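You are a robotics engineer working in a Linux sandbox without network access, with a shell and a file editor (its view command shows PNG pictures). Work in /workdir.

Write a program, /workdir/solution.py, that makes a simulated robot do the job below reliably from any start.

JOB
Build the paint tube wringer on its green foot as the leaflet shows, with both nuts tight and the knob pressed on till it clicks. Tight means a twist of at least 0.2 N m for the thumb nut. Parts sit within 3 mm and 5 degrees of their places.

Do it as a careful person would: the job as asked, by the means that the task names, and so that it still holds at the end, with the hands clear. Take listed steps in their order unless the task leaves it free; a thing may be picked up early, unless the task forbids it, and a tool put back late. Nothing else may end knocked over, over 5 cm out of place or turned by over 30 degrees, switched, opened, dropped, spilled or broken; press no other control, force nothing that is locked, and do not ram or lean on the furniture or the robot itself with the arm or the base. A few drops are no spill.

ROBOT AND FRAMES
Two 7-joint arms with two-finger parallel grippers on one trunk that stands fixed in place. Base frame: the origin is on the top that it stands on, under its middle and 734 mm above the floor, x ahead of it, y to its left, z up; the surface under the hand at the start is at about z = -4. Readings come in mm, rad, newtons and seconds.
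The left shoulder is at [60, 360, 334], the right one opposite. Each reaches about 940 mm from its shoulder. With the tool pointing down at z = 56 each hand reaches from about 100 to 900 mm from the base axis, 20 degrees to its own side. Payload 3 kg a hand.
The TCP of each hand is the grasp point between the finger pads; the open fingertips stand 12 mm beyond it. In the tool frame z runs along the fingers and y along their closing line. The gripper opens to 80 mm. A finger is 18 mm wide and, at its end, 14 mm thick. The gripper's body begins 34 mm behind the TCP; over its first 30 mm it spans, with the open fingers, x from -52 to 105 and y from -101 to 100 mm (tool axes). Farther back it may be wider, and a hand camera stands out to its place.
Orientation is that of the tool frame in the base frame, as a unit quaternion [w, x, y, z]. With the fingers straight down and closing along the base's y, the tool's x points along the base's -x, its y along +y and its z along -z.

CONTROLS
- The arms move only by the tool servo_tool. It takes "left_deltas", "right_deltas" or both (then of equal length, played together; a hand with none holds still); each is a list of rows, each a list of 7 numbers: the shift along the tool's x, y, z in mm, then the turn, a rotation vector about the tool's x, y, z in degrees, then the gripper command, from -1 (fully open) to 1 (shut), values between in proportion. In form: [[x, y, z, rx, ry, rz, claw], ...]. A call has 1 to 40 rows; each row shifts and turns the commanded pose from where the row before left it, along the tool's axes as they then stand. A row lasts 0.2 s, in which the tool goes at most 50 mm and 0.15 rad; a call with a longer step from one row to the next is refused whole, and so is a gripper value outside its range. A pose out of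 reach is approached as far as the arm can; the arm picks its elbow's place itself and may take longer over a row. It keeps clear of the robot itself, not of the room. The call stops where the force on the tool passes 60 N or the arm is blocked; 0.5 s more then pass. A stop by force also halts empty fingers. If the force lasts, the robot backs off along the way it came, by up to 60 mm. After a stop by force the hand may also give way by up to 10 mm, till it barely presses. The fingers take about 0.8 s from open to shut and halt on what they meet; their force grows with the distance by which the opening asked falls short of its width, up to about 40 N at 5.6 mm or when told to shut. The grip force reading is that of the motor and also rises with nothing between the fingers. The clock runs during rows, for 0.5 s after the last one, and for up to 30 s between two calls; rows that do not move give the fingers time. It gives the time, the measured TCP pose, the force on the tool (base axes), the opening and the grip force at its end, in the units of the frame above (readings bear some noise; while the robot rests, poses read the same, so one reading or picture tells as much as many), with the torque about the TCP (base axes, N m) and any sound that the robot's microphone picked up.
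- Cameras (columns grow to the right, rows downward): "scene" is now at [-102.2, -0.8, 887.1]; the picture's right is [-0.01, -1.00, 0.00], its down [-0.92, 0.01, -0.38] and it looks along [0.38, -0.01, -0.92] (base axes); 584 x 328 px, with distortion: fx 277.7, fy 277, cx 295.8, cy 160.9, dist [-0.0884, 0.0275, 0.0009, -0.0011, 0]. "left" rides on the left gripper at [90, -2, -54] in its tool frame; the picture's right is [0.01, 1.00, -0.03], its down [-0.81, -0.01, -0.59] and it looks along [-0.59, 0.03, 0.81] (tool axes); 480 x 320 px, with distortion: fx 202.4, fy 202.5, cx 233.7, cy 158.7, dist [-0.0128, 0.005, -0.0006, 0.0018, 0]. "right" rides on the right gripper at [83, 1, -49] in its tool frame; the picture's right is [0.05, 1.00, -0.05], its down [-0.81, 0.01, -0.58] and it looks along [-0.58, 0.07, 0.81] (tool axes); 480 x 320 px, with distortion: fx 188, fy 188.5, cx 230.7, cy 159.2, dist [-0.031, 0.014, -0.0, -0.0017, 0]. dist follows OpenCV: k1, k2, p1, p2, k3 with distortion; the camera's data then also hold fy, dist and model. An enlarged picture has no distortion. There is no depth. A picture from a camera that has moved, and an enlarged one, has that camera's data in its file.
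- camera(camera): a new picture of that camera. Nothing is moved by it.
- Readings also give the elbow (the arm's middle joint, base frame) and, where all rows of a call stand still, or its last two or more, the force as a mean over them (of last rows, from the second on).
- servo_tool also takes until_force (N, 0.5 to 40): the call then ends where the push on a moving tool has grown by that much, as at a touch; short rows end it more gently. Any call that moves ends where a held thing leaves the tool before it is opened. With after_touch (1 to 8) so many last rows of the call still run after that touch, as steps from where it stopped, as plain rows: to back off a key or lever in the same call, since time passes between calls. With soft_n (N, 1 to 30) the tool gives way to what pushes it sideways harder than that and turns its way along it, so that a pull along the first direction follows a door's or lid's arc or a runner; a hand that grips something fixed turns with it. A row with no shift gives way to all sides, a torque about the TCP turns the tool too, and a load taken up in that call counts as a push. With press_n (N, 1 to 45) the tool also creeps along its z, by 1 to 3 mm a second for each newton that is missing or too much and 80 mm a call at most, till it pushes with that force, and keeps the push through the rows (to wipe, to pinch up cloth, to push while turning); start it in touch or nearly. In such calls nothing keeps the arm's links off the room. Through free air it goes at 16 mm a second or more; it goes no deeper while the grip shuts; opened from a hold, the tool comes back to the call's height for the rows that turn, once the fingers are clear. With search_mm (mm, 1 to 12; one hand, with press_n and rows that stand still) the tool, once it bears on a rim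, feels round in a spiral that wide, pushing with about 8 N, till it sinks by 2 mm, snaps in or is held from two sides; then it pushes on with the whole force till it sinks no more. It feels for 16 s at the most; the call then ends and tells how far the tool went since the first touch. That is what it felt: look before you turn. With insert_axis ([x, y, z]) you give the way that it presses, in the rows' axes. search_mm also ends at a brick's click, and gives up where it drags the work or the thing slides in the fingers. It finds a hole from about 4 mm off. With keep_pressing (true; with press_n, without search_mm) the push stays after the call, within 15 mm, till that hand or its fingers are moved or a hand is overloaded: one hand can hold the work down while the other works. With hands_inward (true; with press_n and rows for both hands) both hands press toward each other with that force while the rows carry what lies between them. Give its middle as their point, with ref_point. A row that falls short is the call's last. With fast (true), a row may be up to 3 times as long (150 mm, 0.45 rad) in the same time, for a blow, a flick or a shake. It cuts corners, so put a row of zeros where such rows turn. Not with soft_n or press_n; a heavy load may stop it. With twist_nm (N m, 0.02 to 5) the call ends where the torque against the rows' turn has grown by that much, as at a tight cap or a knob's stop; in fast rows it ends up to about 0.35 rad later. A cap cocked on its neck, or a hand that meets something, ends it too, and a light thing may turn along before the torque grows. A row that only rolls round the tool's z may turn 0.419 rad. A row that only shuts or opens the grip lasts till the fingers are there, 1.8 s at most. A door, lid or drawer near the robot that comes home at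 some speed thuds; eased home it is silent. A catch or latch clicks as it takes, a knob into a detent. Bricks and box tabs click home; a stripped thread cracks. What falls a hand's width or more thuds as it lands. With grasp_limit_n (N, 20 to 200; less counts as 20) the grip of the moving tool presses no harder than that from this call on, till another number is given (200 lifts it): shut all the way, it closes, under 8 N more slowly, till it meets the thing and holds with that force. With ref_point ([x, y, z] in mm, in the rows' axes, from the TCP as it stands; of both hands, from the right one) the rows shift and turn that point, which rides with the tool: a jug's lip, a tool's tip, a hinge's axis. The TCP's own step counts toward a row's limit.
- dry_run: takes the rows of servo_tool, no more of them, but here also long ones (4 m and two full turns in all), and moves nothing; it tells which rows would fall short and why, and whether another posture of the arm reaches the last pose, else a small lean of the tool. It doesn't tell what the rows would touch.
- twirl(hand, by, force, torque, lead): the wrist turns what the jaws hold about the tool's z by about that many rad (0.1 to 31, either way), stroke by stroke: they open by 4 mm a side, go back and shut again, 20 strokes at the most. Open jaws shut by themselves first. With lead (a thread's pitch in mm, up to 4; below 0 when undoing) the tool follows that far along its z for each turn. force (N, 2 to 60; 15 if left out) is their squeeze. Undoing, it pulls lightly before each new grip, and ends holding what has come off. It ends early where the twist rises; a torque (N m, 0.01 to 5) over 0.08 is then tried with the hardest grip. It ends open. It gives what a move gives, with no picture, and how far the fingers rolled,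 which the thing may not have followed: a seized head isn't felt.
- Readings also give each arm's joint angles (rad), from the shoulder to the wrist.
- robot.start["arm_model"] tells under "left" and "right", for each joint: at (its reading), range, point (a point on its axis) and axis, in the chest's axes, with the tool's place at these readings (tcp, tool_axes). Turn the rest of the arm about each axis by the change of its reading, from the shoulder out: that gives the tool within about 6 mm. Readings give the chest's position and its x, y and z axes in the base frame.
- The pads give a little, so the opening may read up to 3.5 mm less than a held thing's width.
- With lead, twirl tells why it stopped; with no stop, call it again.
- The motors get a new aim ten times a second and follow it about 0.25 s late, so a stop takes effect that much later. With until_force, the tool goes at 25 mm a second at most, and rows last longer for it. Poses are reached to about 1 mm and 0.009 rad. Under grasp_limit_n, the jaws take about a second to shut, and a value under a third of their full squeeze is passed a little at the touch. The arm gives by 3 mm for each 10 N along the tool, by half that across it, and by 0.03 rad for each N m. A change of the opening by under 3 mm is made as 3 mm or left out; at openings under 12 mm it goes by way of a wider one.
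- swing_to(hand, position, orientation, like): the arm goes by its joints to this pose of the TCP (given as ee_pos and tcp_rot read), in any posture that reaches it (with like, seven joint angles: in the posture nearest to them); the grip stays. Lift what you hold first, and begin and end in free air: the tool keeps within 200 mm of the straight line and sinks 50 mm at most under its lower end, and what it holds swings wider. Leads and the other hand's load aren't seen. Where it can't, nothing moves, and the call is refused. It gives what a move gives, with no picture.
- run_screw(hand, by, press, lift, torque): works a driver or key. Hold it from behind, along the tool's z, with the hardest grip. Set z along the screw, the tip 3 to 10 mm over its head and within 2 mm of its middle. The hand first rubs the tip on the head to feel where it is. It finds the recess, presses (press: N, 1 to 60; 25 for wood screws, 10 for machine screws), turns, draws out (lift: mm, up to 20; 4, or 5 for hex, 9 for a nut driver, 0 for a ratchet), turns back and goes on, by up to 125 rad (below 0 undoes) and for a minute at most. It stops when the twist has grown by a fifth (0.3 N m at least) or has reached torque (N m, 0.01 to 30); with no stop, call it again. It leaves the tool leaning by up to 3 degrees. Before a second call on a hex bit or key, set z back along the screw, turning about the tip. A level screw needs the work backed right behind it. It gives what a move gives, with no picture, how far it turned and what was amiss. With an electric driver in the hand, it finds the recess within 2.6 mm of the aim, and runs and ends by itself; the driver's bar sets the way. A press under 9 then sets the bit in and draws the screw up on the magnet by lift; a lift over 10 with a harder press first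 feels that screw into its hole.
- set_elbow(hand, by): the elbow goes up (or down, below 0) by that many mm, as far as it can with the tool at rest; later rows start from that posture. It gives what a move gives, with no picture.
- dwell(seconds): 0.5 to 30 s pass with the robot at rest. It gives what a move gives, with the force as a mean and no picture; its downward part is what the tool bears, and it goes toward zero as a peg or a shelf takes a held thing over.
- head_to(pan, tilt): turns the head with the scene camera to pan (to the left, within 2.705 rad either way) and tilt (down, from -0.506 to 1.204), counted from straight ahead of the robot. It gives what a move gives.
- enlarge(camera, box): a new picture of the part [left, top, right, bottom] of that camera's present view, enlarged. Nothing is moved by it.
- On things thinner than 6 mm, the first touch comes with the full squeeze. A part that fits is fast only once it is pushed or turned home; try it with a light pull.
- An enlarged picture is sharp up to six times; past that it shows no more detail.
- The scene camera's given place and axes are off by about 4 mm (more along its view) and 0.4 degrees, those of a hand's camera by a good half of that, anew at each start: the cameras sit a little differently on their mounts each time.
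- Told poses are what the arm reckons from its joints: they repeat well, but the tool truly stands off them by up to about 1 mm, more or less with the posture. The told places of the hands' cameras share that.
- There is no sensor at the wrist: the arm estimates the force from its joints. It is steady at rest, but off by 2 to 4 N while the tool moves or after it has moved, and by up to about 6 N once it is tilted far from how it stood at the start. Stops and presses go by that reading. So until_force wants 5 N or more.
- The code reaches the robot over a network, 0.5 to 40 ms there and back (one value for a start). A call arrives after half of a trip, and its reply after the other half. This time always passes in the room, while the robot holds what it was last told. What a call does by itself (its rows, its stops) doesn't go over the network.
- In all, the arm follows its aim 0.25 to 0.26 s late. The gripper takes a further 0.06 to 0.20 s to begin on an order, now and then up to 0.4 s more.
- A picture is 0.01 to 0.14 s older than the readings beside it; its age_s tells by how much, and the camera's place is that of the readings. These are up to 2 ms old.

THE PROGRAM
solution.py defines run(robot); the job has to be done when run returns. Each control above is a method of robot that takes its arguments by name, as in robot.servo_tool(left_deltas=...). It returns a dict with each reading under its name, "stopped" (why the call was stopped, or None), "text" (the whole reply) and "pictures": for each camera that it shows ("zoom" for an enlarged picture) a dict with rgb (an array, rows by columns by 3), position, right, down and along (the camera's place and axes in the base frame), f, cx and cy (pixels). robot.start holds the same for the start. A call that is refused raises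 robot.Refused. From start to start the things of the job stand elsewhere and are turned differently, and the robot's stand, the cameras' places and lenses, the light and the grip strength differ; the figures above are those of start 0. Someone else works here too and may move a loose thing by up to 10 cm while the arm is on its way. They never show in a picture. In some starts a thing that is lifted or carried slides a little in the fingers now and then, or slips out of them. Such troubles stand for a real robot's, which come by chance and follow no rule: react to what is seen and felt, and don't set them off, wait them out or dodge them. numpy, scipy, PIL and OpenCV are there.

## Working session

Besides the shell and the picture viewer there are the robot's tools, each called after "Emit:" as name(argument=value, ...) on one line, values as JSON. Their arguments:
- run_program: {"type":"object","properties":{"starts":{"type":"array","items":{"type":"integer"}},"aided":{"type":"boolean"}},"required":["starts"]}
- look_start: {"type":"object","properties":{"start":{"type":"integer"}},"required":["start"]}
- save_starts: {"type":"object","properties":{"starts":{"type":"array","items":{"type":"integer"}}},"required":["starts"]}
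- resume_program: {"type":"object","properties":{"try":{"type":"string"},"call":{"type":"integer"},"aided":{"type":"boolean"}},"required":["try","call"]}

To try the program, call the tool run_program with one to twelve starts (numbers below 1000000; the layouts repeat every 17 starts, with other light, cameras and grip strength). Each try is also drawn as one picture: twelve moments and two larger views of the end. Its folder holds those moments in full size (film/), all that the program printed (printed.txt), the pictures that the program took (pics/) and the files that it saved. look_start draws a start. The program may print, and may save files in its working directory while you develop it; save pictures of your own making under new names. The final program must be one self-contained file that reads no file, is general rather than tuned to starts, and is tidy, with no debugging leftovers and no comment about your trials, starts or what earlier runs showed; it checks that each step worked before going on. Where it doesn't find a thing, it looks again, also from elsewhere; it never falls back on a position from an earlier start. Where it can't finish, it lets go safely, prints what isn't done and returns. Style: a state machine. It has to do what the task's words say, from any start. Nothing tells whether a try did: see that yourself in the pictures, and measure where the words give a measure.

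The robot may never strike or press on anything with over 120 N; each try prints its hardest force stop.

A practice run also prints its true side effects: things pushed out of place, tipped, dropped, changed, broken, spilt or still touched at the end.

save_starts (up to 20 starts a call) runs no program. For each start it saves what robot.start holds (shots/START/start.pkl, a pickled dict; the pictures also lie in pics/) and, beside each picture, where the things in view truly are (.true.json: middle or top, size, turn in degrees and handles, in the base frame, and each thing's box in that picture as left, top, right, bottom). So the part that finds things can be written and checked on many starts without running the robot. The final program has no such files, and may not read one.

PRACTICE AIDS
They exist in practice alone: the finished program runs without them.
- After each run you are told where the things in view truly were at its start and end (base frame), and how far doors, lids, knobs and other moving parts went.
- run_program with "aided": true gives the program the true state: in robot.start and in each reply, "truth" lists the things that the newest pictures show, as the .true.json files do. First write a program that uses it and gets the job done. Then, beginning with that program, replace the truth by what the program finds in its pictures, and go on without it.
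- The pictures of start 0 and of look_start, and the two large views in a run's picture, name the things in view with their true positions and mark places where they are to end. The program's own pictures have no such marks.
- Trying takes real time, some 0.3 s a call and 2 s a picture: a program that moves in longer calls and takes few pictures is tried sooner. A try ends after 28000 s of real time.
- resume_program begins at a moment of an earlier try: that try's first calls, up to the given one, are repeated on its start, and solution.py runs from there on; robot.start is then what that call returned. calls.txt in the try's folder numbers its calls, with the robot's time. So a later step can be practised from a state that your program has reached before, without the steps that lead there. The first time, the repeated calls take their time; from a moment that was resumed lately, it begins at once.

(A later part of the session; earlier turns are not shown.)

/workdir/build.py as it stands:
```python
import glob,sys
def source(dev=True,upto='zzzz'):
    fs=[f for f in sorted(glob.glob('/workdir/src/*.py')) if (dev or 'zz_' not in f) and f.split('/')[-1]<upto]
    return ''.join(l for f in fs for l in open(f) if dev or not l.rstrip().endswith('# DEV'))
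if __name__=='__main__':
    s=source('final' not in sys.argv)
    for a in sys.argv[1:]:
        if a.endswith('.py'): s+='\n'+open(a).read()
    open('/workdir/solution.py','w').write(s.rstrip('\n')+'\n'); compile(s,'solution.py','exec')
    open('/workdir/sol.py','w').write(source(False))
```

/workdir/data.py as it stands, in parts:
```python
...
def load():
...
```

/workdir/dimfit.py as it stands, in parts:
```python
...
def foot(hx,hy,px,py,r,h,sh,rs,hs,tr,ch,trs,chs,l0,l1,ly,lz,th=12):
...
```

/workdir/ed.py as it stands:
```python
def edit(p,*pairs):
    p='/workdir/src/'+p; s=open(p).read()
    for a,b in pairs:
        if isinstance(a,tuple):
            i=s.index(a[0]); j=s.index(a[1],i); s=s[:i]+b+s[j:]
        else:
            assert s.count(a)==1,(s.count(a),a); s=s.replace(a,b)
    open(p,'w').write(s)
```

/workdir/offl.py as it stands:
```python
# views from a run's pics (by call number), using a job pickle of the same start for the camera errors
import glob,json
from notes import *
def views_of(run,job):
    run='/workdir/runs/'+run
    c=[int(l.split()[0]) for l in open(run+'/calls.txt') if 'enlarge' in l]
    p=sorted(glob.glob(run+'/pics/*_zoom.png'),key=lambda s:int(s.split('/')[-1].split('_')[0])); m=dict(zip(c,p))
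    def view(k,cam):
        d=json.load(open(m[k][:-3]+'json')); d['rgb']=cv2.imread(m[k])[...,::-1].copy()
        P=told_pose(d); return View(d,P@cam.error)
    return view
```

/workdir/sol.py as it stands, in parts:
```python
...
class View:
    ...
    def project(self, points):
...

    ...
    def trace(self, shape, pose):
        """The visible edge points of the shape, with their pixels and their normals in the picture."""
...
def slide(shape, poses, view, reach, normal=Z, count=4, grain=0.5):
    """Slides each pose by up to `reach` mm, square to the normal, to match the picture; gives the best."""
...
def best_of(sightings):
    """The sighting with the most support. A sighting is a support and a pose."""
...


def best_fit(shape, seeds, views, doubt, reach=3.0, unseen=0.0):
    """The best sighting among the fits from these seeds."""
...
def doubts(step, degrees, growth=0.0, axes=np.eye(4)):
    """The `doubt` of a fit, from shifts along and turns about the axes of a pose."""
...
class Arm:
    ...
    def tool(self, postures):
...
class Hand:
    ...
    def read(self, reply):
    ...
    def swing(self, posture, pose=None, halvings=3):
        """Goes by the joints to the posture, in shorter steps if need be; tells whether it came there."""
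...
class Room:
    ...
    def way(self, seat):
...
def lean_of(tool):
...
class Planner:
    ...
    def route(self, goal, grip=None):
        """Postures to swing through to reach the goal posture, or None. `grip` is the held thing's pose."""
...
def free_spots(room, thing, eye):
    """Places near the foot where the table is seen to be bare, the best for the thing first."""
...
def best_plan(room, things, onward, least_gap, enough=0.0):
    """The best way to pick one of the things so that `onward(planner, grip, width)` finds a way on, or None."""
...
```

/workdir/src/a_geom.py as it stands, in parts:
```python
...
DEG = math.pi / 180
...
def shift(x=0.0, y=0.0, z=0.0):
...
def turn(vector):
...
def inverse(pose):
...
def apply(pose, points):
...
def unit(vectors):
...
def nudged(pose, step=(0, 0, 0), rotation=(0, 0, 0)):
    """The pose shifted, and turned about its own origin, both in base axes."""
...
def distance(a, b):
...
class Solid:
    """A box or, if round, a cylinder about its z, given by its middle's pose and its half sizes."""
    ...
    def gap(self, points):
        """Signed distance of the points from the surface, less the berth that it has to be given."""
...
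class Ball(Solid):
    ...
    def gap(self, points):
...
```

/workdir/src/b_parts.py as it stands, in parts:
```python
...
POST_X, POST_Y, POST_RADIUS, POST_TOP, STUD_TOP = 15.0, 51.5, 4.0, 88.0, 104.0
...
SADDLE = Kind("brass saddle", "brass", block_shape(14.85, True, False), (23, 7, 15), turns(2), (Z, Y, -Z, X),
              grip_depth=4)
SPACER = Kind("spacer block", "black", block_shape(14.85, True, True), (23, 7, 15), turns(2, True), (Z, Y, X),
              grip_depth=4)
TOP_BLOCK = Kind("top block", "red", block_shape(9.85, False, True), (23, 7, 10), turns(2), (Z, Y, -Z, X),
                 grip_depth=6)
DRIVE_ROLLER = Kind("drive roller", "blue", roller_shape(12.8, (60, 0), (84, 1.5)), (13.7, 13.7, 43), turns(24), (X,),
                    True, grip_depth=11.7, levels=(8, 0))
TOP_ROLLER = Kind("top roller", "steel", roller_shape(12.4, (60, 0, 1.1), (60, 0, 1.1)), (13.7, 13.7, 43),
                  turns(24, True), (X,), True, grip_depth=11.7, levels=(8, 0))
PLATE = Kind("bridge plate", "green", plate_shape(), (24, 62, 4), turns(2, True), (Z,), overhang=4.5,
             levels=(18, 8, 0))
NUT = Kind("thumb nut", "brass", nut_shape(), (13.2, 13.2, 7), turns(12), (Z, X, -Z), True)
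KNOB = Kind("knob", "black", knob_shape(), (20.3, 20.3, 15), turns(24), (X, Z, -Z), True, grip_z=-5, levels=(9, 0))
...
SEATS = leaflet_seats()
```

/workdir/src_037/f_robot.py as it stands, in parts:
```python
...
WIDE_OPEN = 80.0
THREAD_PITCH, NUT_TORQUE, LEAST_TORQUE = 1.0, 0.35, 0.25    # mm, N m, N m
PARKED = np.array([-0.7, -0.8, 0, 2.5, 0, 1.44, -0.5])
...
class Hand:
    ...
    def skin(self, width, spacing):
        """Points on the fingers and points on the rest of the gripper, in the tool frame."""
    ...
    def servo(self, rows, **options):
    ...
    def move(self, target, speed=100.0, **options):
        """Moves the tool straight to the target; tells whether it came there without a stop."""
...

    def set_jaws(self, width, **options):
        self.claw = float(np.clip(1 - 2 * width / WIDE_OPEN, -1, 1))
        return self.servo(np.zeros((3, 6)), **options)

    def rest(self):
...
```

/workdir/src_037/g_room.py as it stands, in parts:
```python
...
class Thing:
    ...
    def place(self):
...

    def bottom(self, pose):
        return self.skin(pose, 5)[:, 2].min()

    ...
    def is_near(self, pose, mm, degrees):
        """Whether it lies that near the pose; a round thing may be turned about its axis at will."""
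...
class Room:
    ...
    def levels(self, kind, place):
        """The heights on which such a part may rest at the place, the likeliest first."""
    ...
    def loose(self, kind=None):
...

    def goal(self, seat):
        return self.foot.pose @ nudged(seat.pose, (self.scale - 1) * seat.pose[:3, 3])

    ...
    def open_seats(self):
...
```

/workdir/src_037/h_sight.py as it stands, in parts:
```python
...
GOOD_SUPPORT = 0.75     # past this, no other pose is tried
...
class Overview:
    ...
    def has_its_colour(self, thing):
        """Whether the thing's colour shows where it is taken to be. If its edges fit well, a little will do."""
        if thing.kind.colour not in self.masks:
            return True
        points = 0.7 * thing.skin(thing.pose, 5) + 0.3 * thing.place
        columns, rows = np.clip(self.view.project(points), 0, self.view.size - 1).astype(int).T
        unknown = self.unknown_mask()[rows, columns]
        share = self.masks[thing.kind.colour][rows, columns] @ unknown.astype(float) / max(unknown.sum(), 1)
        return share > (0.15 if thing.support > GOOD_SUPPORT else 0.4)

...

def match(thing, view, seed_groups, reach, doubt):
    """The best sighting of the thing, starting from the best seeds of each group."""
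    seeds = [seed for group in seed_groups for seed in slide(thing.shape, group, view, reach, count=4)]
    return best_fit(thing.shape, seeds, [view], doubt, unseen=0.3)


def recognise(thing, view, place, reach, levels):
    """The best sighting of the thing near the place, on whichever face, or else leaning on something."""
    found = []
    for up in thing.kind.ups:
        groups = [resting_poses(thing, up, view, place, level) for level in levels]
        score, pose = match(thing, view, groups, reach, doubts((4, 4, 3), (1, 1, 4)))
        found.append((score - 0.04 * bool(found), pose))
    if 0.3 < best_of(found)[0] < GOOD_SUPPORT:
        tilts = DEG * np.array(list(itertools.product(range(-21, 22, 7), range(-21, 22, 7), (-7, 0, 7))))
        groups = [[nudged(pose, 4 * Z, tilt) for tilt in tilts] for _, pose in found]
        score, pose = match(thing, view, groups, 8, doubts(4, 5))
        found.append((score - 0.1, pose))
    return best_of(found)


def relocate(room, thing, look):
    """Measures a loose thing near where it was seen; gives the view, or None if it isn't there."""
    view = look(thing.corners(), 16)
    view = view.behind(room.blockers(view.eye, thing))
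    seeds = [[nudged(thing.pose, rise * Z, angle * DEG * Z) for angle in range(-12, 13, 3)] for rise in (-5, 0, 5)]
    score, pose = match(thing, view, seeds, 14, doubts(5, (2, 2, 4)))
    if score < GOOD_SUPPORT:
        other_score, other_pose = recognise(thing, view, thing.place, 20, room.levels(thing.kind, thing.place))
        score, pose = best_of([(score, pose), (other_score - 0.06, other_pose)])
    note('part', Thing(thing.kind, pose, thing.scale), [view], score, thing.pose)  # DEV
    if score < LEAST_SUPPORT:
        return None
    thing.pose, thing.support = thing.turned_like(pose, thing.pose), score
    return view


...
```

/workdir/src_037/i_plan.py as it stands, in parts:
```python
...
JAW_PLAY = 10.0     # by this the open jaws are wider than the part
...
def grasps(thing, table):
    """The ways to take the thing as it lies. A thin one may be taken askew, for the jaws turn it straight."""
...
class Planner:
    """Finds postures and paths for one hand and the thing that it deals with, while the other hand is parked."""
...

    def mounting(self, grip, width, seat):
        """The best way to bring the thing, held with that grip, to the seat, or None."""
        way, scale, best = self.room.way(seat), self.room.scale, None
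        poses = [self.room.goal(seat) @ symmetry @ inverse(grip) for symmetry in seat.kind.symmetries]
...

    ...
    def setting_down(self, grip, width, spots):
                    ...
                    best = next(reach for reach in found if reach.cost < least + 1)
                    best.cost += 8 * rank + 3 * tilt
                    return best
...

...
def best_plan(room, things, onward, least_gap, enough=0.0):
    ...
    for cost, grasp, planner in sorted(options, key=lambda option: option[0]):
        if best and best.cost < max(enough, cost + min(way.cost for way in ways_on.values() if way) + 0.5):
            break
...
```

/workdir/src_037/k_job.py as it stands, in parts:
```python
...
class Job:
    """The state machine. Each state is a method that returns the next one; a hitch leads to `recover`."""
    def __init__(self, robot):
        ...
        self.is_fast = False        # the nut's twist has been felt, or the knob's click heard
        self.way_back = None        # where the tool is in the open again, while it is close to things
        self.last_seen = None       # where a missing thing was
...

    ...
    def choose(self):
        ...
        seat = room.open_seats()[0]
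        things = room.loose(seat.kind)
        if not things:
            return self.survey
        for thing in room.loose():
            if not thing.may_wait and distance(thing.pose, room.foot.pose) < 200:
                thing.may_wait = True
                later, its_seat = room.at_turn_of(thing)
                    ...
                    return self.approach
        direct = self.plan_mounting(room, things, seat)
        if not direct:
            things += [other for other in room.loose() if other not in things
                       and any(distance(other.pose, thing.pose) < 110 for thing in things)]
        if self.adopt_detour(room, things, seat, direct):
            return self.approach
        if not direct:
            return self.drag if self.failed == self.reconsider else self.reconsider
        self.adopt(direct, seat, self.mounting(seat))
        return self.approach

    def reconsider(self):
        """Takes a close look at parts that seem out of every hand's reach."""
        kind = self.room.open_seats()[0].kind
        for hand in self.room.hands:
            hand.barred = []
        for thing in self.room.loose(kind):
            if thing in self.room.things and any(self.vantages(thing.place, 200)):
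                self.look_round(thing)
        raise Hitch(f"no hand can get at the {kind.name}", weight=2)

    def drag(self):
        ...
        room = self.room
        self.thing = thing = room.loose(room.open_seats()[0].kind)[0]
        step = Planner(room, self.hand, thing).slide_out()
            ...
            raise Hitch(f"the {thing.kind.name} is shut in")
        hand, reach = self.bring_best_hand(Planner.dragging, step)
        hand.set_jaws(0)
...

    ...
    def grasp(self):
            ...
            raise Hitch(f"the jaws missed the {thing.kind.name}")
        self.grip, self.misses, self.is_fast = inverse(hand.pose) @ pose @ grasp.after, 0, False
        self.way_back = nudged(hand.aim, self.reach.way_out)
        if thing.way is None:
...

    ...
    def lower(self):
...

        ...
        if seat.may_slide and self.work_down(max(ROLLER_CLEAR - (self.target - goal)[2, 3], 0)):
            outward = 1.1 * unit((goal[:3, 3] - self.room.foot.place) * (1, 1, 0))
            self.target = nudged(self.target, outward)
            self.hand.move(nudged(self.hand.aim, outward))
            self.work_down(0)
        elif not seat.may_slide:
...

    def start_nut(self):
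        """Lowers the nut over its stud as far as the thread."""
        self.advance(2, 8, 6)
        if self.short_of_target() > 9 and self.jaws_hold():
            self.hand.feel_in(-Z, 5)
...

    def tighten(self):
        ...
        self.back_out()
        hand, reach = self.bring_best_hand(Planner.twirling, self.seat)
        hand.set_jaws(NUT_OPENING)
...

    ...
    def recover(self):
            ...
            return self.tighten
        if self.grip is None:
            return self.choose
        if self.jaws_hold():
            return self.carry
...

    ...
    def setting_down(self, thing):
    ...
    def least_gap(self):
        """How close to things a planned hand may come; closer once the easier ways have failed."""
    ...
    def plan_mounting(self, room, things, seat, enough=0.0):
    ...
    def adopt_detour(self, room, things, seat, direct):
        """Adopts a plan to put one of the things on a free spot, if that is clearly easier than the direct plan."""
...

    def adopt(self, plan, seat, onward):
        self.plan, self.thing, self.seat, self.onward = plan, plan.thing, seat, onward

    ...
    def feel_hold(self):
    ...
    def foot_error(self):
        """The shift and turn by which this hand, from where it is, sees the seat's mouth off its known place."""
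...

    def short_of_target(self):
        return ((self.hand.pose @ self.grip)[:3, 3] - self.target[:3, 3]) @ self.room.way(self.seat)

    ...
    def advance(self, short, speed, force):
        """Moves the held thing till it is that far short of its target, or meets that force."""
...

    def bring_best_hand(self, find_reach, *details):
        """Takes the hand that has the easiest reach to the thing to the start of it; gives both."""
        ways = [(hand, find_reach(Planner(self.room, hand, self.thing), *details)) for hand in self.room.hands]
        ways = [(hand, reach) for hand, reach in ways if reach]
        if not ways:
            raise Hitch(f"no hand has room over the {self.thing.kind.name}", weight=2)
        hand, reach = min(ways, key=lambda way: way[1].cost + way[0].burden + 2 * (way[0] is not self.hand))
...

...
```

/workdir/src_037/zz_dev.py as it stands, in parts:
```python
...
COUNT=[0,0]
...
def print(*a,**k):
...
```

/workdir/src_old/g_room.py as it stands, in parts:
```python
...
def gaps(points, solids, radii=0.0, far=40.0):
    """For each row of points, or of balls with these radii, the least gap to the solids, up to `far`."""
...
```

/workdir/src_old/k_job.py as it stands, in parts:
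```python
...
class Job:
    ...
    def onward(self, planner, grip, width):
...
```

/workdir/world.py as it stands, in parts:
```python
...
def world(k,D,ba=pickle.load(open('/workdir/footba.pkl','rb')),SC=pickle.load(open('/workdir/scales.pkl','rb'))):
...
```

```bash
cd /workdir; python3 - <<'E'
from ed import edit
edit('g_room.py',
("""    def bottom(self, pose):""","""    def core(self, pose):
        return 0.7 * self.skin(pose, 5) + 0.3 * pose[:3, 3]

    def bottom(self, pose):"""),
("""    def goal(self, seat):""","""    def strays(self):
        \"\"\"The loose things that lie on the foot or hang on what is built, the highest first.\"\"\"
        column = Solid(self.foot.pose, (*self.foot.half[:2], 2 * STUD_TOP))
        things = [thing for thing in self.loose() if gaps(thing.core(thing.pose), [column]) < 0]
        return sorted(things, key=lambda thing: -thing.place[2])

    def next_things(self):
        \"\"\"The things of which one is to be taken next.\"\"\"
        return self.strays()[:1] or self.loose(self.open_seats()[0].kind)

    def goal(self, seat):"""))
edit('h_sight.py',
("""        points = 0.7 * thing.skin(thing.pose, 5) + 0.3 * thing.place
        columns, rows = np.clip(self.view.project(points), 0, self.view.size - 1).astype(int).T
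""","""        columns, rows = np.clip(self.view.project(thing.core(thing.pose)), 0, self.view.size - 1).astype(int).T
"""),
(("def match(","def recognise("),'''def match(thing, view, seed_groups, reach, doubt):
    """The best sighting of the thing, starting from the best seeds of each group. It can't be inside another."""
    found = []
    for seed in (seed for group in seed_groups for seed in slide(thing.shape, group, view, reach, count=4)):
        score, pose = best_fit(thing.shape, [seed], [view], doubt, unseen=0.3)
        core = thing.core(pose)
        inside = sum(solid.gap(core) + solid.berth < 0 for solid in view.blockers if solid.half.min() > 4.5) > 0
        found.append((score - 2 * max(np.mean(inside) - 0.15, 0), pose))
    return best_of(found)


def match_near(thing, view, pose):
    seeds = [[nudged(pose, rise * Z, angle * DEG * Z) for angle in range(-12, 13, 3)] for rise in (-5, 0, 5)]
    return match(thing, view, seeds, 14, doubts(5, (2, 2, 4)))


def right_way_up(thing, view, sighting):
    """The sighting, or that of the thing turned over if this explains clearly more edges."""
    other = match_near(thing, view, sighting[1] @ turn(math.pi * X))
    counts = [len(view.trace(thing.shape, pose)[0]) for _, pose in (sighting, other)]
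    return other if (other[0] - 0.33) * counts[1] > (sighting[0] - 0.3) * counts[0] else sighting


'''),
("""        found.append((score - 0.1, pose))
    return best_of(found)
""","""        found.append((score - 0.1, pose))
    return best_of(found)
"""),
("""    seeds = [[nudged(thing.pose, rise * Z, angle * DEG * Z) for angle in range(-12, 13, 3)] for rise in (-5, 0, 5)]
    score, pose = match(thing, view, seeds, 14, doubts(5, (2, 2, 4)))
    if score < GOOD_SUPPORT:
        other_score, other_pose = recognise(thing, view, thing.place, 20, room.levels(thing.kind, thing.place))
        score, pose = best_of([(score, pose), (other_score - 0.06, other_pose)])
""","""    score, pose = match_near(thing, view, thing.pose)
    if score < GOOD_SUPPORT:
        other = recognise(thing, view, thing.place, 20, room.levels(thing.kind, thing.place))
        score, pose = match_near(thing, view, other[1]) if other[0] > score + 0.06 else (score, pose)
    score, pose = right_way_up(thing, view, (score, pose))
"""))
edit('i_plan.py',
("""    def mounting(self""",'''    def holding(self):
        """The best way to put the open jaws round the thing where it lies, or None."""
        found = []
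        for grasp in grasps(self.thing, self.room.table):
            reach = self.reach(self.thing.pose @ inverse(grasp.before), Z, 65, grasp.opening)
            if reach:
                reach.cost += grasp.cost
                found.append(reach)
        return min(found, key=lambda reach: reach.cost, default=None)

    def mounting(self'''))
edit('k_job.py',
("""        things = room.loose(seat.kind)
        if not things:
            return self.survey
        for thing in room.loose():
            if not thing.may_wait and distance(thing.pose, room.foot.pose) < 200:
""","""        things = room.next_things()
        if not things:
            return self.survey
        for thing in [] if room.strays() else room.loose():
            if not thing.may_wait and distance(thing.pose, room.foot.pose) < 200:
"""),
("""        direct = self.plan_mounting(room, things, seat)
""","""        direct = self.plan_mounting(room, things, seat) if things[0].kind is seat.kind else None
"""),
("""        kind = self.room.open_seats()[0].kind
        for hand in self.room.hands:
            hand.barred = []
        for thing in self.room.loose(kind):
""","""        things = self.room.next_things()
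        for hand in self.room.hands:
            hand.barred = []
        for thing in things:
"""),
("no hand can get at the {kind.name}","no hand can get at the {things[0].kind.name}"),
("self.thing = thing = room.loose(room.open_seats()[0].kind)[0]","self.thing = thing = room.next_things()[0]"),
("""        hand, reach = self.bring_best_hand(Planner.dragging, step)""","""        hand, reach = self.bring_best_hand(thing, Planner.dragging, step)"""),
("""self.bring_best_hand(Planner.twirling, self.seat)""","""self.bring_best_hand(self.thing, Planner.twirling, self.seat)"""),
("""    def bring_best_hand(self, find_reach, *details):""","""    def bring_best_hand(self, thing, find_reach, *details):"""),
("find_reach(Planner(self.room, hand, self.thing), *details))","find_reach(Planner(self.room, hand, thing), *details))"),
("no hand has room over the {self.thing.kind.name}","no hand has room over the {thing.kind.name}"),
("""    def start_nut(self):
        \"\"\"Lowers the nut over its stud as far as the thread.\"\"\"
        self.advance(2, 8, 6)
""",'''    def shift_roller(self):
        """Shifts the roller along its axis, so that the block that rests on its end sinks into place."""
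        roller = self.roller_under_thing()
        hand, reach = self.bring_best_hand(roller, Planner.holding)
        opening = 2 * roller.half[0] + JAW_PLAY
        hand.set_jaws(opening)
        self.way_back = reach.start
        self.move(self.foot_error() @ reach.pose, 25, until_force=12)
        hand.set_jaws(0, LIGHT_GRIP)
        hand.move(nudged(hand.aim, -1.7 * self.outward()), 8, until_force=8)
        hand.set_jaws(opening)
        return self.check

    def start_nut(self):
        """Lowers the nut over its stud as far as the thread, with a grip that lets the thread centre it."""
        self.hand.set_jaws(0, LIGHT_GRIP)
        self.advance(2, 8, 6)
'''),
("""            outward = 1.1 * unit((goal[:3, 3] - self.room.foot.place) * (1, 1, 0))
            self.target = nudged(self.target, outward)
            self.hand.move(nudged(self.hand.aim, outward))
""","""            self.target = nudged(self.target, 1.1 * self.outward())
            self.hand.move(nudged(self.hand.aim, 1.1 * self.outward()))
"""),
("""        if self.grip is None:
            return self.choose
""","""        if self.failed == self.reject and self.roller_under_thing() and self.hitches % 3 < 2:
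            return self.shift_roller
        if self.grip is None:
            return self.choose
"""),
("""    def short_of_target(self):""",'''    def roller_under_thing(self):
        """The roller on whose end the thing rests, on the posts and short of its seat, or None."""
        room, goal = self.room, self.room.goal(self.seat)
        if self.seat.may_slide and self.thing in room.things and self.thing.is_near(nudged(goal, 9 * Z), 7, 10):
            rollers = [thing for thing in room.things if thing.seat and thing.kind.is_round]
            return max(rollers, key=lambda roller: roller.place[2], default=None)
        return None

    def outward(self):
        return unit((self.room.goal(self.seat)[:3, 3] - self.room.foot.place) * (1, 1, 0))

    def short_of_target(self):'''))
edit('f_robot.py',
("""    def set_jaws(self, width, **options):
        self.claw = float(np.clip(1 - 2 * width / WIDE_OPEN, -1, 1))
        return self.servo(np.zeros((3, 6)), **options)
""","""    def set_jaws(self, width, force=FULL_GRIP):
        self.claw = float(np.clip(1 - 2 * width / WIDE_OPEN, -1, 1))
        return self.servo(np.zeros((3, 6)), grasp_limit_n=force)
"""),
("""THREAD_PITCH, NUT""","""LIGHT_GRIP, FULL_GRIP = 20, 200     # limits of the squeeze, N
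THREAD_PITCH, NUT"""))
E
grep -n "set_jaws" src/*.py | grep -v "def " | wc -l; cat world.py | head -50; cat plantest.py
```

```text
15
# offline worlds from the dataset's truth
import pickle,json,glob,types
from dev import *
from data import load
KN={'brass saddle':SADDLE,'spacer block':SPACER,'top block':TOP_BLOCK,'drive roller':DRIVE_ROLLER,'top roller':TOP_ROLLER,'bridge plate':PLATE,'thumb nut':NUT,'winding knob':KNOB}
def truepose(t):
    k=KN[t['name']]; P=shift(*t['centre'])@turn((t['yaw']+90)*DEG*Z)
    if k in (DRIVE_ROLLER,TOP_ROLLER,KNOB): P=P@turn(90*DEG*Y)@turn(math.pi*Z)
    if k is DRIVE_ROLLER: P=P@turn(math.pi*X)@shift(z=-12)
    return P
def leaflet(t):
    k=max(t['size'])/420; P=shift(*t['centre'][:2],t['foot_top_z'][0])@turn((t['yaw']+90)*DEG*Z)@shift(x=-92*k)@turn(-60*DEG*Y)
    return [Solid(x.pose,x.half,berth=5) for x in LEAFLET.scaled(k).at(P)]
def world(k,D,ba=pickle.load(open('/workdir/footba.pkl','rb')),SC=pickle.load(open('/workdir/scales.pkl','rb'))):
    d=D[k]; rb=types.SimpleNamespace(start=d['start']); H=[Hand(rb,h) for h in HANDS]
    for h in H: h.posture=PARKED; h.pose=h.arm.tool(PARKED[None])[0]
    R=Room(H); R.scale=SC[k]; R.table=min(t['foot_top_z'][0] for t in d['truth'] if t['name'] in KN)
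    F=ba[k]['pose'] if k in ba else shift(305,-456,0); F[2,3]=R.table+12*R.scale
    R.foot=Thing(FOOT,F,R.scale)
    R.things=[Thing(KN[t['name']],truepose(t),R.scale) for t in d['truth'] if t['name'] in KN]
    sheet,=leaflet([t for t in d['truth'] if t['name']=='leaflet'][0]); room=R
    wall = frame(room.foot.pose[:3, :3], apply(sheet.pose, sheet.half * (1, 0, -1)) * (1, 1, 0))
    solids = [Solid(sheet.pose, sheet.half, berth=5), box((0, -1500, 0), (300, 1500, 1400)).moved(wall)]
    for side in (-1, 1):
        bound = max(side * room.foot.place[1], 130) + PARTS_WITHIN + 120
        solids += [box((-200, side * (PARTS_WITHIN + 120), 0), (0, side * 1500, 290)).moved(wall),
                   box((-900, side * bound, 0), (1000, side * (bound + 500), 1400))]
    R.backdrop=solids
    return R
from world import *; import time
D=load()
import sys
for k in [int(a) for a in sys.argv[1:]] or D:
    R=world(k,D); out=[]; T=time.time(); tr=0; eye=np.array([-102,0,887.])
    def do(p,on):
        global tr
        t=p.thing; t0=time.time(); pl=Planner(R,p.hand,t); g=p.grasp.after; r1=Planner(R,p.hand).route(p.reach.posture); p.hand.posture=p.reach.posture; p.hand.width=p.grasp.width; m=on(pl,g,p.grasp.width); r2=pl.route(m.posture,g); p.hand.posture=PARKED; tr+=time.time()-t0
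        out.append('%s%.0f/%.0f:%.1f[%s%s]'%(p.hand.name[0],lean_of(p.reach.pose)/DEG,lean_of(m.pose)/DEG,p.cost,len(r1) if r1 else 'X',len(r2) if r2 else 'X')); t.pose=m.pose@g
    def aside(t):
        on=functools.partial(Planner.setting_down,spots=free_spots(R,t,eye)[:3]); p=best_plan(R,[t],on,1.5)
        out.append('ASIDE(%s %s'%(t.kind.name,t.place[:2].round()))
        if p: do(p,on)
        out.append('->%s)'%t.place[:2].round())
    for t in R.loose():
        if distance(t.pose,R.foot.pose)<200:
            later,seat=R.at_turn_of(t)
            if not best_plan(later,[t],functools.partial(Planner.mounting,seat=seat),1.5,math.inf): out.append('PRE'); aside(t)
    for seat in SEATS:
        ts=R.loose(seat.kind)
        if not ts: out.append('(none)'); R.things.append(Thing(seat.kind,R.goal(seat),R.scale,seat)); continue
        on=functools.partial(Planner.mounting,seat=seat)
        p=best_plan(R,ts,on,1.5)
        if not p: aside(ts[0]); p=best_plan(R,ts,on,1.5)
        t=p.thing if p else ts[0]
        if p: do(p,on)
        else: out.append('FAIL(%s %s)'%(seat.kind.name,t.place[:2]))
        t.pose=R.goal(seat); t.seat=seat
    print(k,'%.0fs %.0fs'%(time.time()-T,tr),*out,flush=True)
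```

```bash
cd /workdir; python3 - <<'E'
from ed import edit
edit('k_job.py',
(("""        if not direct:
            things += [other""","    def reconsider"),'''        if self.adopt_detour(room, things, seat, direct):
            return self.approach
        if direct:
            self.adopt(direct, seat, self.mounting(seat))
            return self.approach
        if self.adopt_detour(room, self.in_the_way_of(things[0]), seat, None):
            return self.approach
        return self.drag if self.failed == self.reconsider else self.reconsider

'''),
("""    def adopt(self, plan""",'''    def in_the_way_of(self, thing):
        """The thing's neighbours, the nearest first, if it could be picked without them."""
        near = [other for other in self.room.loose() if 0 < distance(other.pose, thing.pose) < 130]
        bare = copy.copy(self.room)
        bare.things = [other for other in bare.things if other not in near]
        if near and best_plan(bare, [thing], self.setting_down(thing), self.least_gap(), math.inf):
            return sorted(near, key=lambda other: distance(other.pose, thing.pose))
        return []

    def adopt(self, plan'''),
("self.roller_under_thing() and self.hitches % 3 < 2:","self.roller_under_thing() and not self.roller_shifted:"),
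("""        roller = self.roller_under_thing()
""","""        roller, self.roller_shifted = self.roller_under_thing(), True
"""),
("""        self.grip, self.misses, self.is_fast = inverse(hand.pose) @ pose @ grasp.after, 0, False
""","""        self.grip, self.misses = inverse(hand.pose) @ pose @ grasp.after, 0
        self.is_fast = self.roller_shifted = False
"""),
("""        self.way_back = None        # where""","""        self.roller_shifted = False
        self.way_back = None        # where"""))
E
cat > drop.py <<'E'
# dev-only recovery drill: lets a part go on purpose, as a slip would
DROP=globals().get('DROP',0.4); DROPKINDS=(SADDLE,SPACER,TOP_BLOCK,PLATE,NUT)
RNG=np.random.default_rng()
_grasp,_travel,_align=Job.grasp,Job.travel,Job.align
def let_go(job,velocity):
    h=job.hand; v=velocity@h.pose[:3,:3]*0.2; spin=RNG.uniform(-8,8)
    c=1-2*(h.width+7)/WIDE_OPEN; print('   DROP',job.thing.kind.name,apply(inverse(job.room.foot.pose),h.pose[:3,3]).round()); LOG.append('[%d] DROP'%COUNT[1])
    h.read(job.robot.servo_tool(**{h.name+'_deltas':[[*map(float,v),0,spin,0,c]]*2}))
    h.aim=h.pose; h.set_jaws(h.width+7); h.set_jaws(0); job.thing.pose=h.pose@job.grip; job.feel_hold()
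def grasp(job):
    r=_grasp(job); job.drop=None
    if job.thing.kind in DROPKINDS and job.hitches<.4 and not job.shifts and RNG.random()<DROP:
        if RNG.random()<.4:
            job.hand.move(nudged(job.hand.aim,-job.reach.way_out*RNG.uniform(.2,.6)),70); let_go(job,50*unit(job.reach.way_out))
        else: job.drop=RNG.uniform(.1,.85)
    return r
def travel(job,hand,posture,pose=None):
    if job.grip is not None and hand is job.hand and getattr(job,'drop',None):
        share,job.drop=job.drop,None; route=Planner(job.room,hand,job.thing).route(posture,job.grip)
        if route:
            k,f=divmod(share*len(route),1)
            for q in route[:int(k)]: hand.swing(q)
            q=hand.posture+f*(route[int(k)]-hand.posture); q2=q+.01*(route[int(k)]-q); hand.swing(q); job.feel_hold()
            a,b=hand.arm.tool(np.array([q,q2]))[:,:3,3]; let_go(job,40*unit(b-a))
    return _travel(job,hand,posture,pose)
def align(job):
    if job.seat.kind in (DRIVE_ROLLER,TOP_ROLLER) and not job.misses and RNG.random()<.5: job.offset=RNG.choice([-1,1])
    return _align(job)
_release=Job.release
def release(job):
    if getattr(job,'offset',0) and job.seat:
        print('   OFFSET',job.offset); job.hand.move(nudged(job.hand.aim,2.5*job.offset*job.room.foot.pose[:3,1]),8,until_force=8); job.offset=0
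    _release(job)
Job.grasp,Job.travel,Job.align,Job.release=grasp,travel,align,release
E
cat > /tmp/t.py <<'E'
from world import *; import time
D=load(); eye=np.array([-102,0,887.])
R=world(0,D)
for kind in (NUT,SADDLE,TOP_BLOCK,SPACER,KNOB):
  for up in kind.ups[1:]:
    t=R.loose(kind)[0]; old=t.pose
    tipped = turn(np.cross(up, Z) * math.pi / 2 if up[2] == 0 else X * math.pi * (up[2] < 0))
    t.pose=shift(180,-20,R.table-t.bottom(tipped))@turn(.4*Z)@tipped; seat=[s for s in SEATS if s.kind is kind][0]; out=[]; T=time.time()
    for i in range(5):
        p=best_plan(R,[t],functools.partial(Planner.mounting,seat=seat),1.5)
        if p: out.append('mount %.1f lean %.0f/%.0f'%(p.cost,lean_of(p.reach.pose)/DEG,lean_of(p.onward.pose)/DEG))
        if p and p.cost<8: break
        p=best_plan(R,[t],functools.partial(Planner.setting_down,spots=free_spots(R,t,eye)[:3]),1.5)
        if not p: out.append('FAIL'); break
        P=p.onward.pose@p.grasp.after; u=P[2,:3]; out.append('%.1f %.0f/%.0f up %s'%(p.cost,lean_of(p.reach.pose)/DEG,lean_of(p.onward.pose)/DEG,u.round(2)))
        w=np.eye(3)[abs(u).argmax()]*np.sign(u[abs(u).argmax()]) if not kind.is_round or abs(u[2])>.7 else unit(u*(1,1,0))
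        c=np.cross(P[:3,:3]@w,Z); P=nudged(P,0*Z,unit(c)*math.asin(np.linalg.norm(c))); t.pose=nudged(P,(R.table-t.bottom(P))*Z)
    print(kind.name,up,'%.0fs'%(time.time()-T),out,flush=True); t.pose=old
E
python3 - < /tmp/t.py
```

```text
thumb nut [1. 0. 0.] 17s ['mount 11.2 lean 15/90', '9.2 0/0 up [ 1. -0.  0.]', 'mount 9.6 lean 0/90', '9.9 0/0 up [ 1. -0.  0.]', 'mount 8.8 lean 21/75', '9.9 0/0 up [ 1. -0.  0.]', 'mount 9.6 lean 0/90', '9.9 0/0 up [ 1. -0. -0.]', 'mount 8.8 lean 21/75', '9.9 0/0 up [ 1. -0.  0.]']
thumb nut [-0. -0. -1.] 13s ['17.2 0/0 up [-0.  0. -1.]', '17.5 0/0 up [ 0.  0. -1.]', '17.2 0/0 up [-0.  0. -1.]', '17.6 0/0 up [-0.  0. -1.]', '17.6 0/0 up [-0.  0. -1.]']
brass saddle [0. 1. 0.] 4s ['mount 8.1 lean 30/60', '10.2 0/0 up [ 0.  1. -0.]', 'mount 8.0 lean 0/90', '9.4 0/0 up [ 0.  1. -0.]', 'mount 8.1 lean 0/90', '9.1 0/0 up [ 0.  1. -0.]', 'mount 8.7 lean 0/90', '9.6 0/0 up [ 0.  1. -0.]', 'mount 8.9 lean 0/90', '9.6 0/0 up [ 0.  1. -0.]']
brass saddle [-0. -0. -1.] 31s ['17.9 0/0 up [ 0.  0. -1.]', '17.3 0/0 up [ 0. -0. -1.]', '17.1 0/0 up [ 0. -0. -1.]', '17.5 0/0 up [ 0. -0. -1.]', '12.1 15/40 up [ 0.   -0.82 -0.57]']
brass saddle [1. 0. 0.] 13s ['25.9 0/0 up [ 1. -0. -0.]', 'mount 11.5 lean 30/60', '13.6 0/55 up [0.57 0.82 0.  ]', 'mount 8.4 lean 0/90', '9.4 0/0 up [-0.  1.  0.]', 'mount 8.6 lean 0/90', '9.6 0/0 up [-0.  1.  0.]', 'mount 8.8 lean 0/90', '9.6 0/0 up [-0.  1.  0.]']
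top block [0. 1. 0.] 0s ['mount 5.2 lean 38/52']
top block [-0. -0. -1.] 22s ['18.2 0/0 up [ 0.  0. -1.]', '17.8 0/0 up [ 0. -0. -1.]', '13.2 15/40 up [ 0.   -0.82 -0.57]', 'mount 5.6 lean 15/75']
top block [1. 0. 0.] 10s ['25.9 0/0 up [ 1. -0. -0.]', 'mount 9.7 lean 38/52', '13.9 0/55 up [0.57 0.82 0.  ]', 'mount 5.4 lean 15/75']
spacer block [0. 1. 0.] 0s ['mount 7.8 lean 30/60']
spacer block [1. 0. 0.] 6s ['mount 10.0 lean 30/60', '17.9 0/0 up [ 1. -0. -0.]', 'mount 10.1 lean 30/60', '13.7 0/55 up [0.57 0.82 0.  ]', 'mount 6.4 lean 15/75']
knob [0. 0. 1.] 12s ['9.2 0/0 up [-0. -0.  1.]', '9.8 0/0 up [ 0. -0.  1.]', '9.7 0/0 up [0. 0. 1.]', '9.8 0/0 up [0. 0. 1.]', '9.7 0/0 up [-0.  0.  1.]']
knob [-0. -0. -1.] 24s ['mount 8.9 lean 54/36', '17.0 0/0 up [-0.  0. -1.]', 'mount 9.5 lean 26/64', '17.7 0/0 up [ 0.  0. -1.]', 'mount 9.4 lean 26/64', '17.3 0/0 up [-0. -0. -1.]', 'mount 9.0 lean 54/36', '17.5 0/0 up [ 0. -0. -1.]', 'mount 9.0 lean 54/36', '17.5 0/0 up [ 0.  0. -1.]']
```

```bash
cd /workdir; sed -i 's/best.cost += 8 \* rank + 3 \* tilt/best.cost += 25 * rank + 3 * tilt/' src/i_plan.py; sed -i 's/if p and p.cost<8: break/if p and p.cost<10: break/' /tmp/t.py; python3 - < /tmp/t.py
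```

```text
thumb nut [1. 0. 0.] 2s ['mount 11.2 lean 15/90', '26.2 0/0 up [ 1. -0.  0.]', 'mount 9.6 lean 0/90']
thumb nut [-0. -0. -1.] 13s ['51.2 0/0 up [-0.  0. -1.]', '51.5 0/0 up [ 0.  0. -1.]', '51.2 0/0 up [-0.  0. -1.]', '51.6 0/0 up [-0.  0. -1.]', '51.6 0/0 up [-0.  0. -1.]']
brass saddle [0. 1. 0.] 0s ['mount 8.1 lean 30/60']
brass saddle [-0. -0. -1.] 31s ['51.9 0/0 up [ 0.  0. -1.]', '51.3 0/0 up [ 0. -0. -1.]', '51.1 0/0 up [ 0. -0. -1.]', '51.5 0/0 up [ 0. -0. -1.]', '29.1 15/40 up [ 0.   -0.82 -0.57]']
brass saddle [1. 0. 0.] 10s ['76.9 0/0 up [ 1. -0. -0.]', 'mount 11.5 lean 30/60', '30.6 0/55 up [0.57 0.82 0.  ]', 'mount 8.4 lean 0/90']
top block [0. 1. 0.] 0s ['mount 5.2 lean 38/52']
top block [-0. -0. -1.] 22s ['52.2 0/0 up [ 0.  0. -1.]', '51.8 0/0 up [ 0. -0. -1.]', '30.2 15/40 up [ 0.   -0.82 -0.57]', 'mount 5.6 lean 15/75']
top block [1. 0. 0.] 8s ['76.9 0/0 up [ 1. -0. -0.]', 'mount 9.7 lean 38/52']
spacer block [0. 1. 0.] 0s ['mount 7.8 lean 30/60']
spacer block [1. 0. 0.] 6s ['mount 10.0 lean 30/60', '51.9 0/0 up [ 1. -0. -0.]', 'mount 10.1 lean 30/60', '30.7 0/55 up [0.57 0.82 0.  ]', 'mount 6.4 lean 15/75']
knob [0. 0. 1.] 12s ['26.2 0/0 up [-0. -0.  1.]', '26.8 0/0 up [ 0. -0.  1.]', '26.7 0/0 up [0. 0. 1.]', '26.8 0/0 up [0. 0. 1.]', '26.7 0/0 up [-0.  0.  1.]']
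knob [-0. -0. -1.] 3s ['mount 8.9 lean 54/36']
```

```bash
cd /workdir; python3 - <<'E'
from ed import edit
edit('i_plan.py',("cost + min(way.cost for way in ways_on.values() if way) + 0.5):","cost + min(8, *(way.cost for way in ways_on.values() if way)) + 0.5):"))
E
python3 - < /tmp/t.py
```

```text
thumb nut [1. 0. 0.] 28s ['mount 11.2 lean 15/90', '26.2 0/0 up [ 1. -0.  0.]', 'mount 8.6 lean 0/90']
thumb nut [-0. -0. -1.] 21s ['34.1 49/27 up [ 0.    0.97 -0.24]', 'mount 7.4 lean 30/60']
brass saddle [0. 1. 0.] 0s ['mount 8.1 lean 30/60']
brass saddle [-0. -0. -1.] 29s ['29.3 38/17 up [ 0.    0.82 -0.57]', 'mount 8.3 lean 0/90']
brass saddle [1. 0. 0.] 29s ['30.1 54/22 up [ 0.24 -0.97 -0.  ]', 'mount 8.0 lean 0/90']
top block [0. 1. 0.] 0s ['mount 5.2 lean 38/52']
top block [-0. -0. -1.] 26s ['29.7 38/17 up [ 0.    0.82 -0.57]', 'mount 6.7 lean 0/90']
top block [1. 0. 0.] 31s ['30.1 54/22 up [ 0.24 -0.97 -0.  ]', 'mount 6.6 lean 0/90']
spacer block [0. 1. 0.] 0s ['mount 7.8 lean 30/60']
spacer block [1. 0. 0.] 24s ['mount 10.0 lean 30/60', '6.2 31/45 up [ 0.24 -0.   -0.97]', 'mount 2.4 lean 0/0']
knob [0. 0. 1.] 17s ['7.2 21/55 up [ 0.49 -0.84  0.24]', 'mount 4.4 lean 15/21']
knob [-0. -0. -1.] 3s ['mount 8.9 lean 54/36']
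```

```bash
cd /workdir; python3 build.py drop.py
```

```text
(no output)
```

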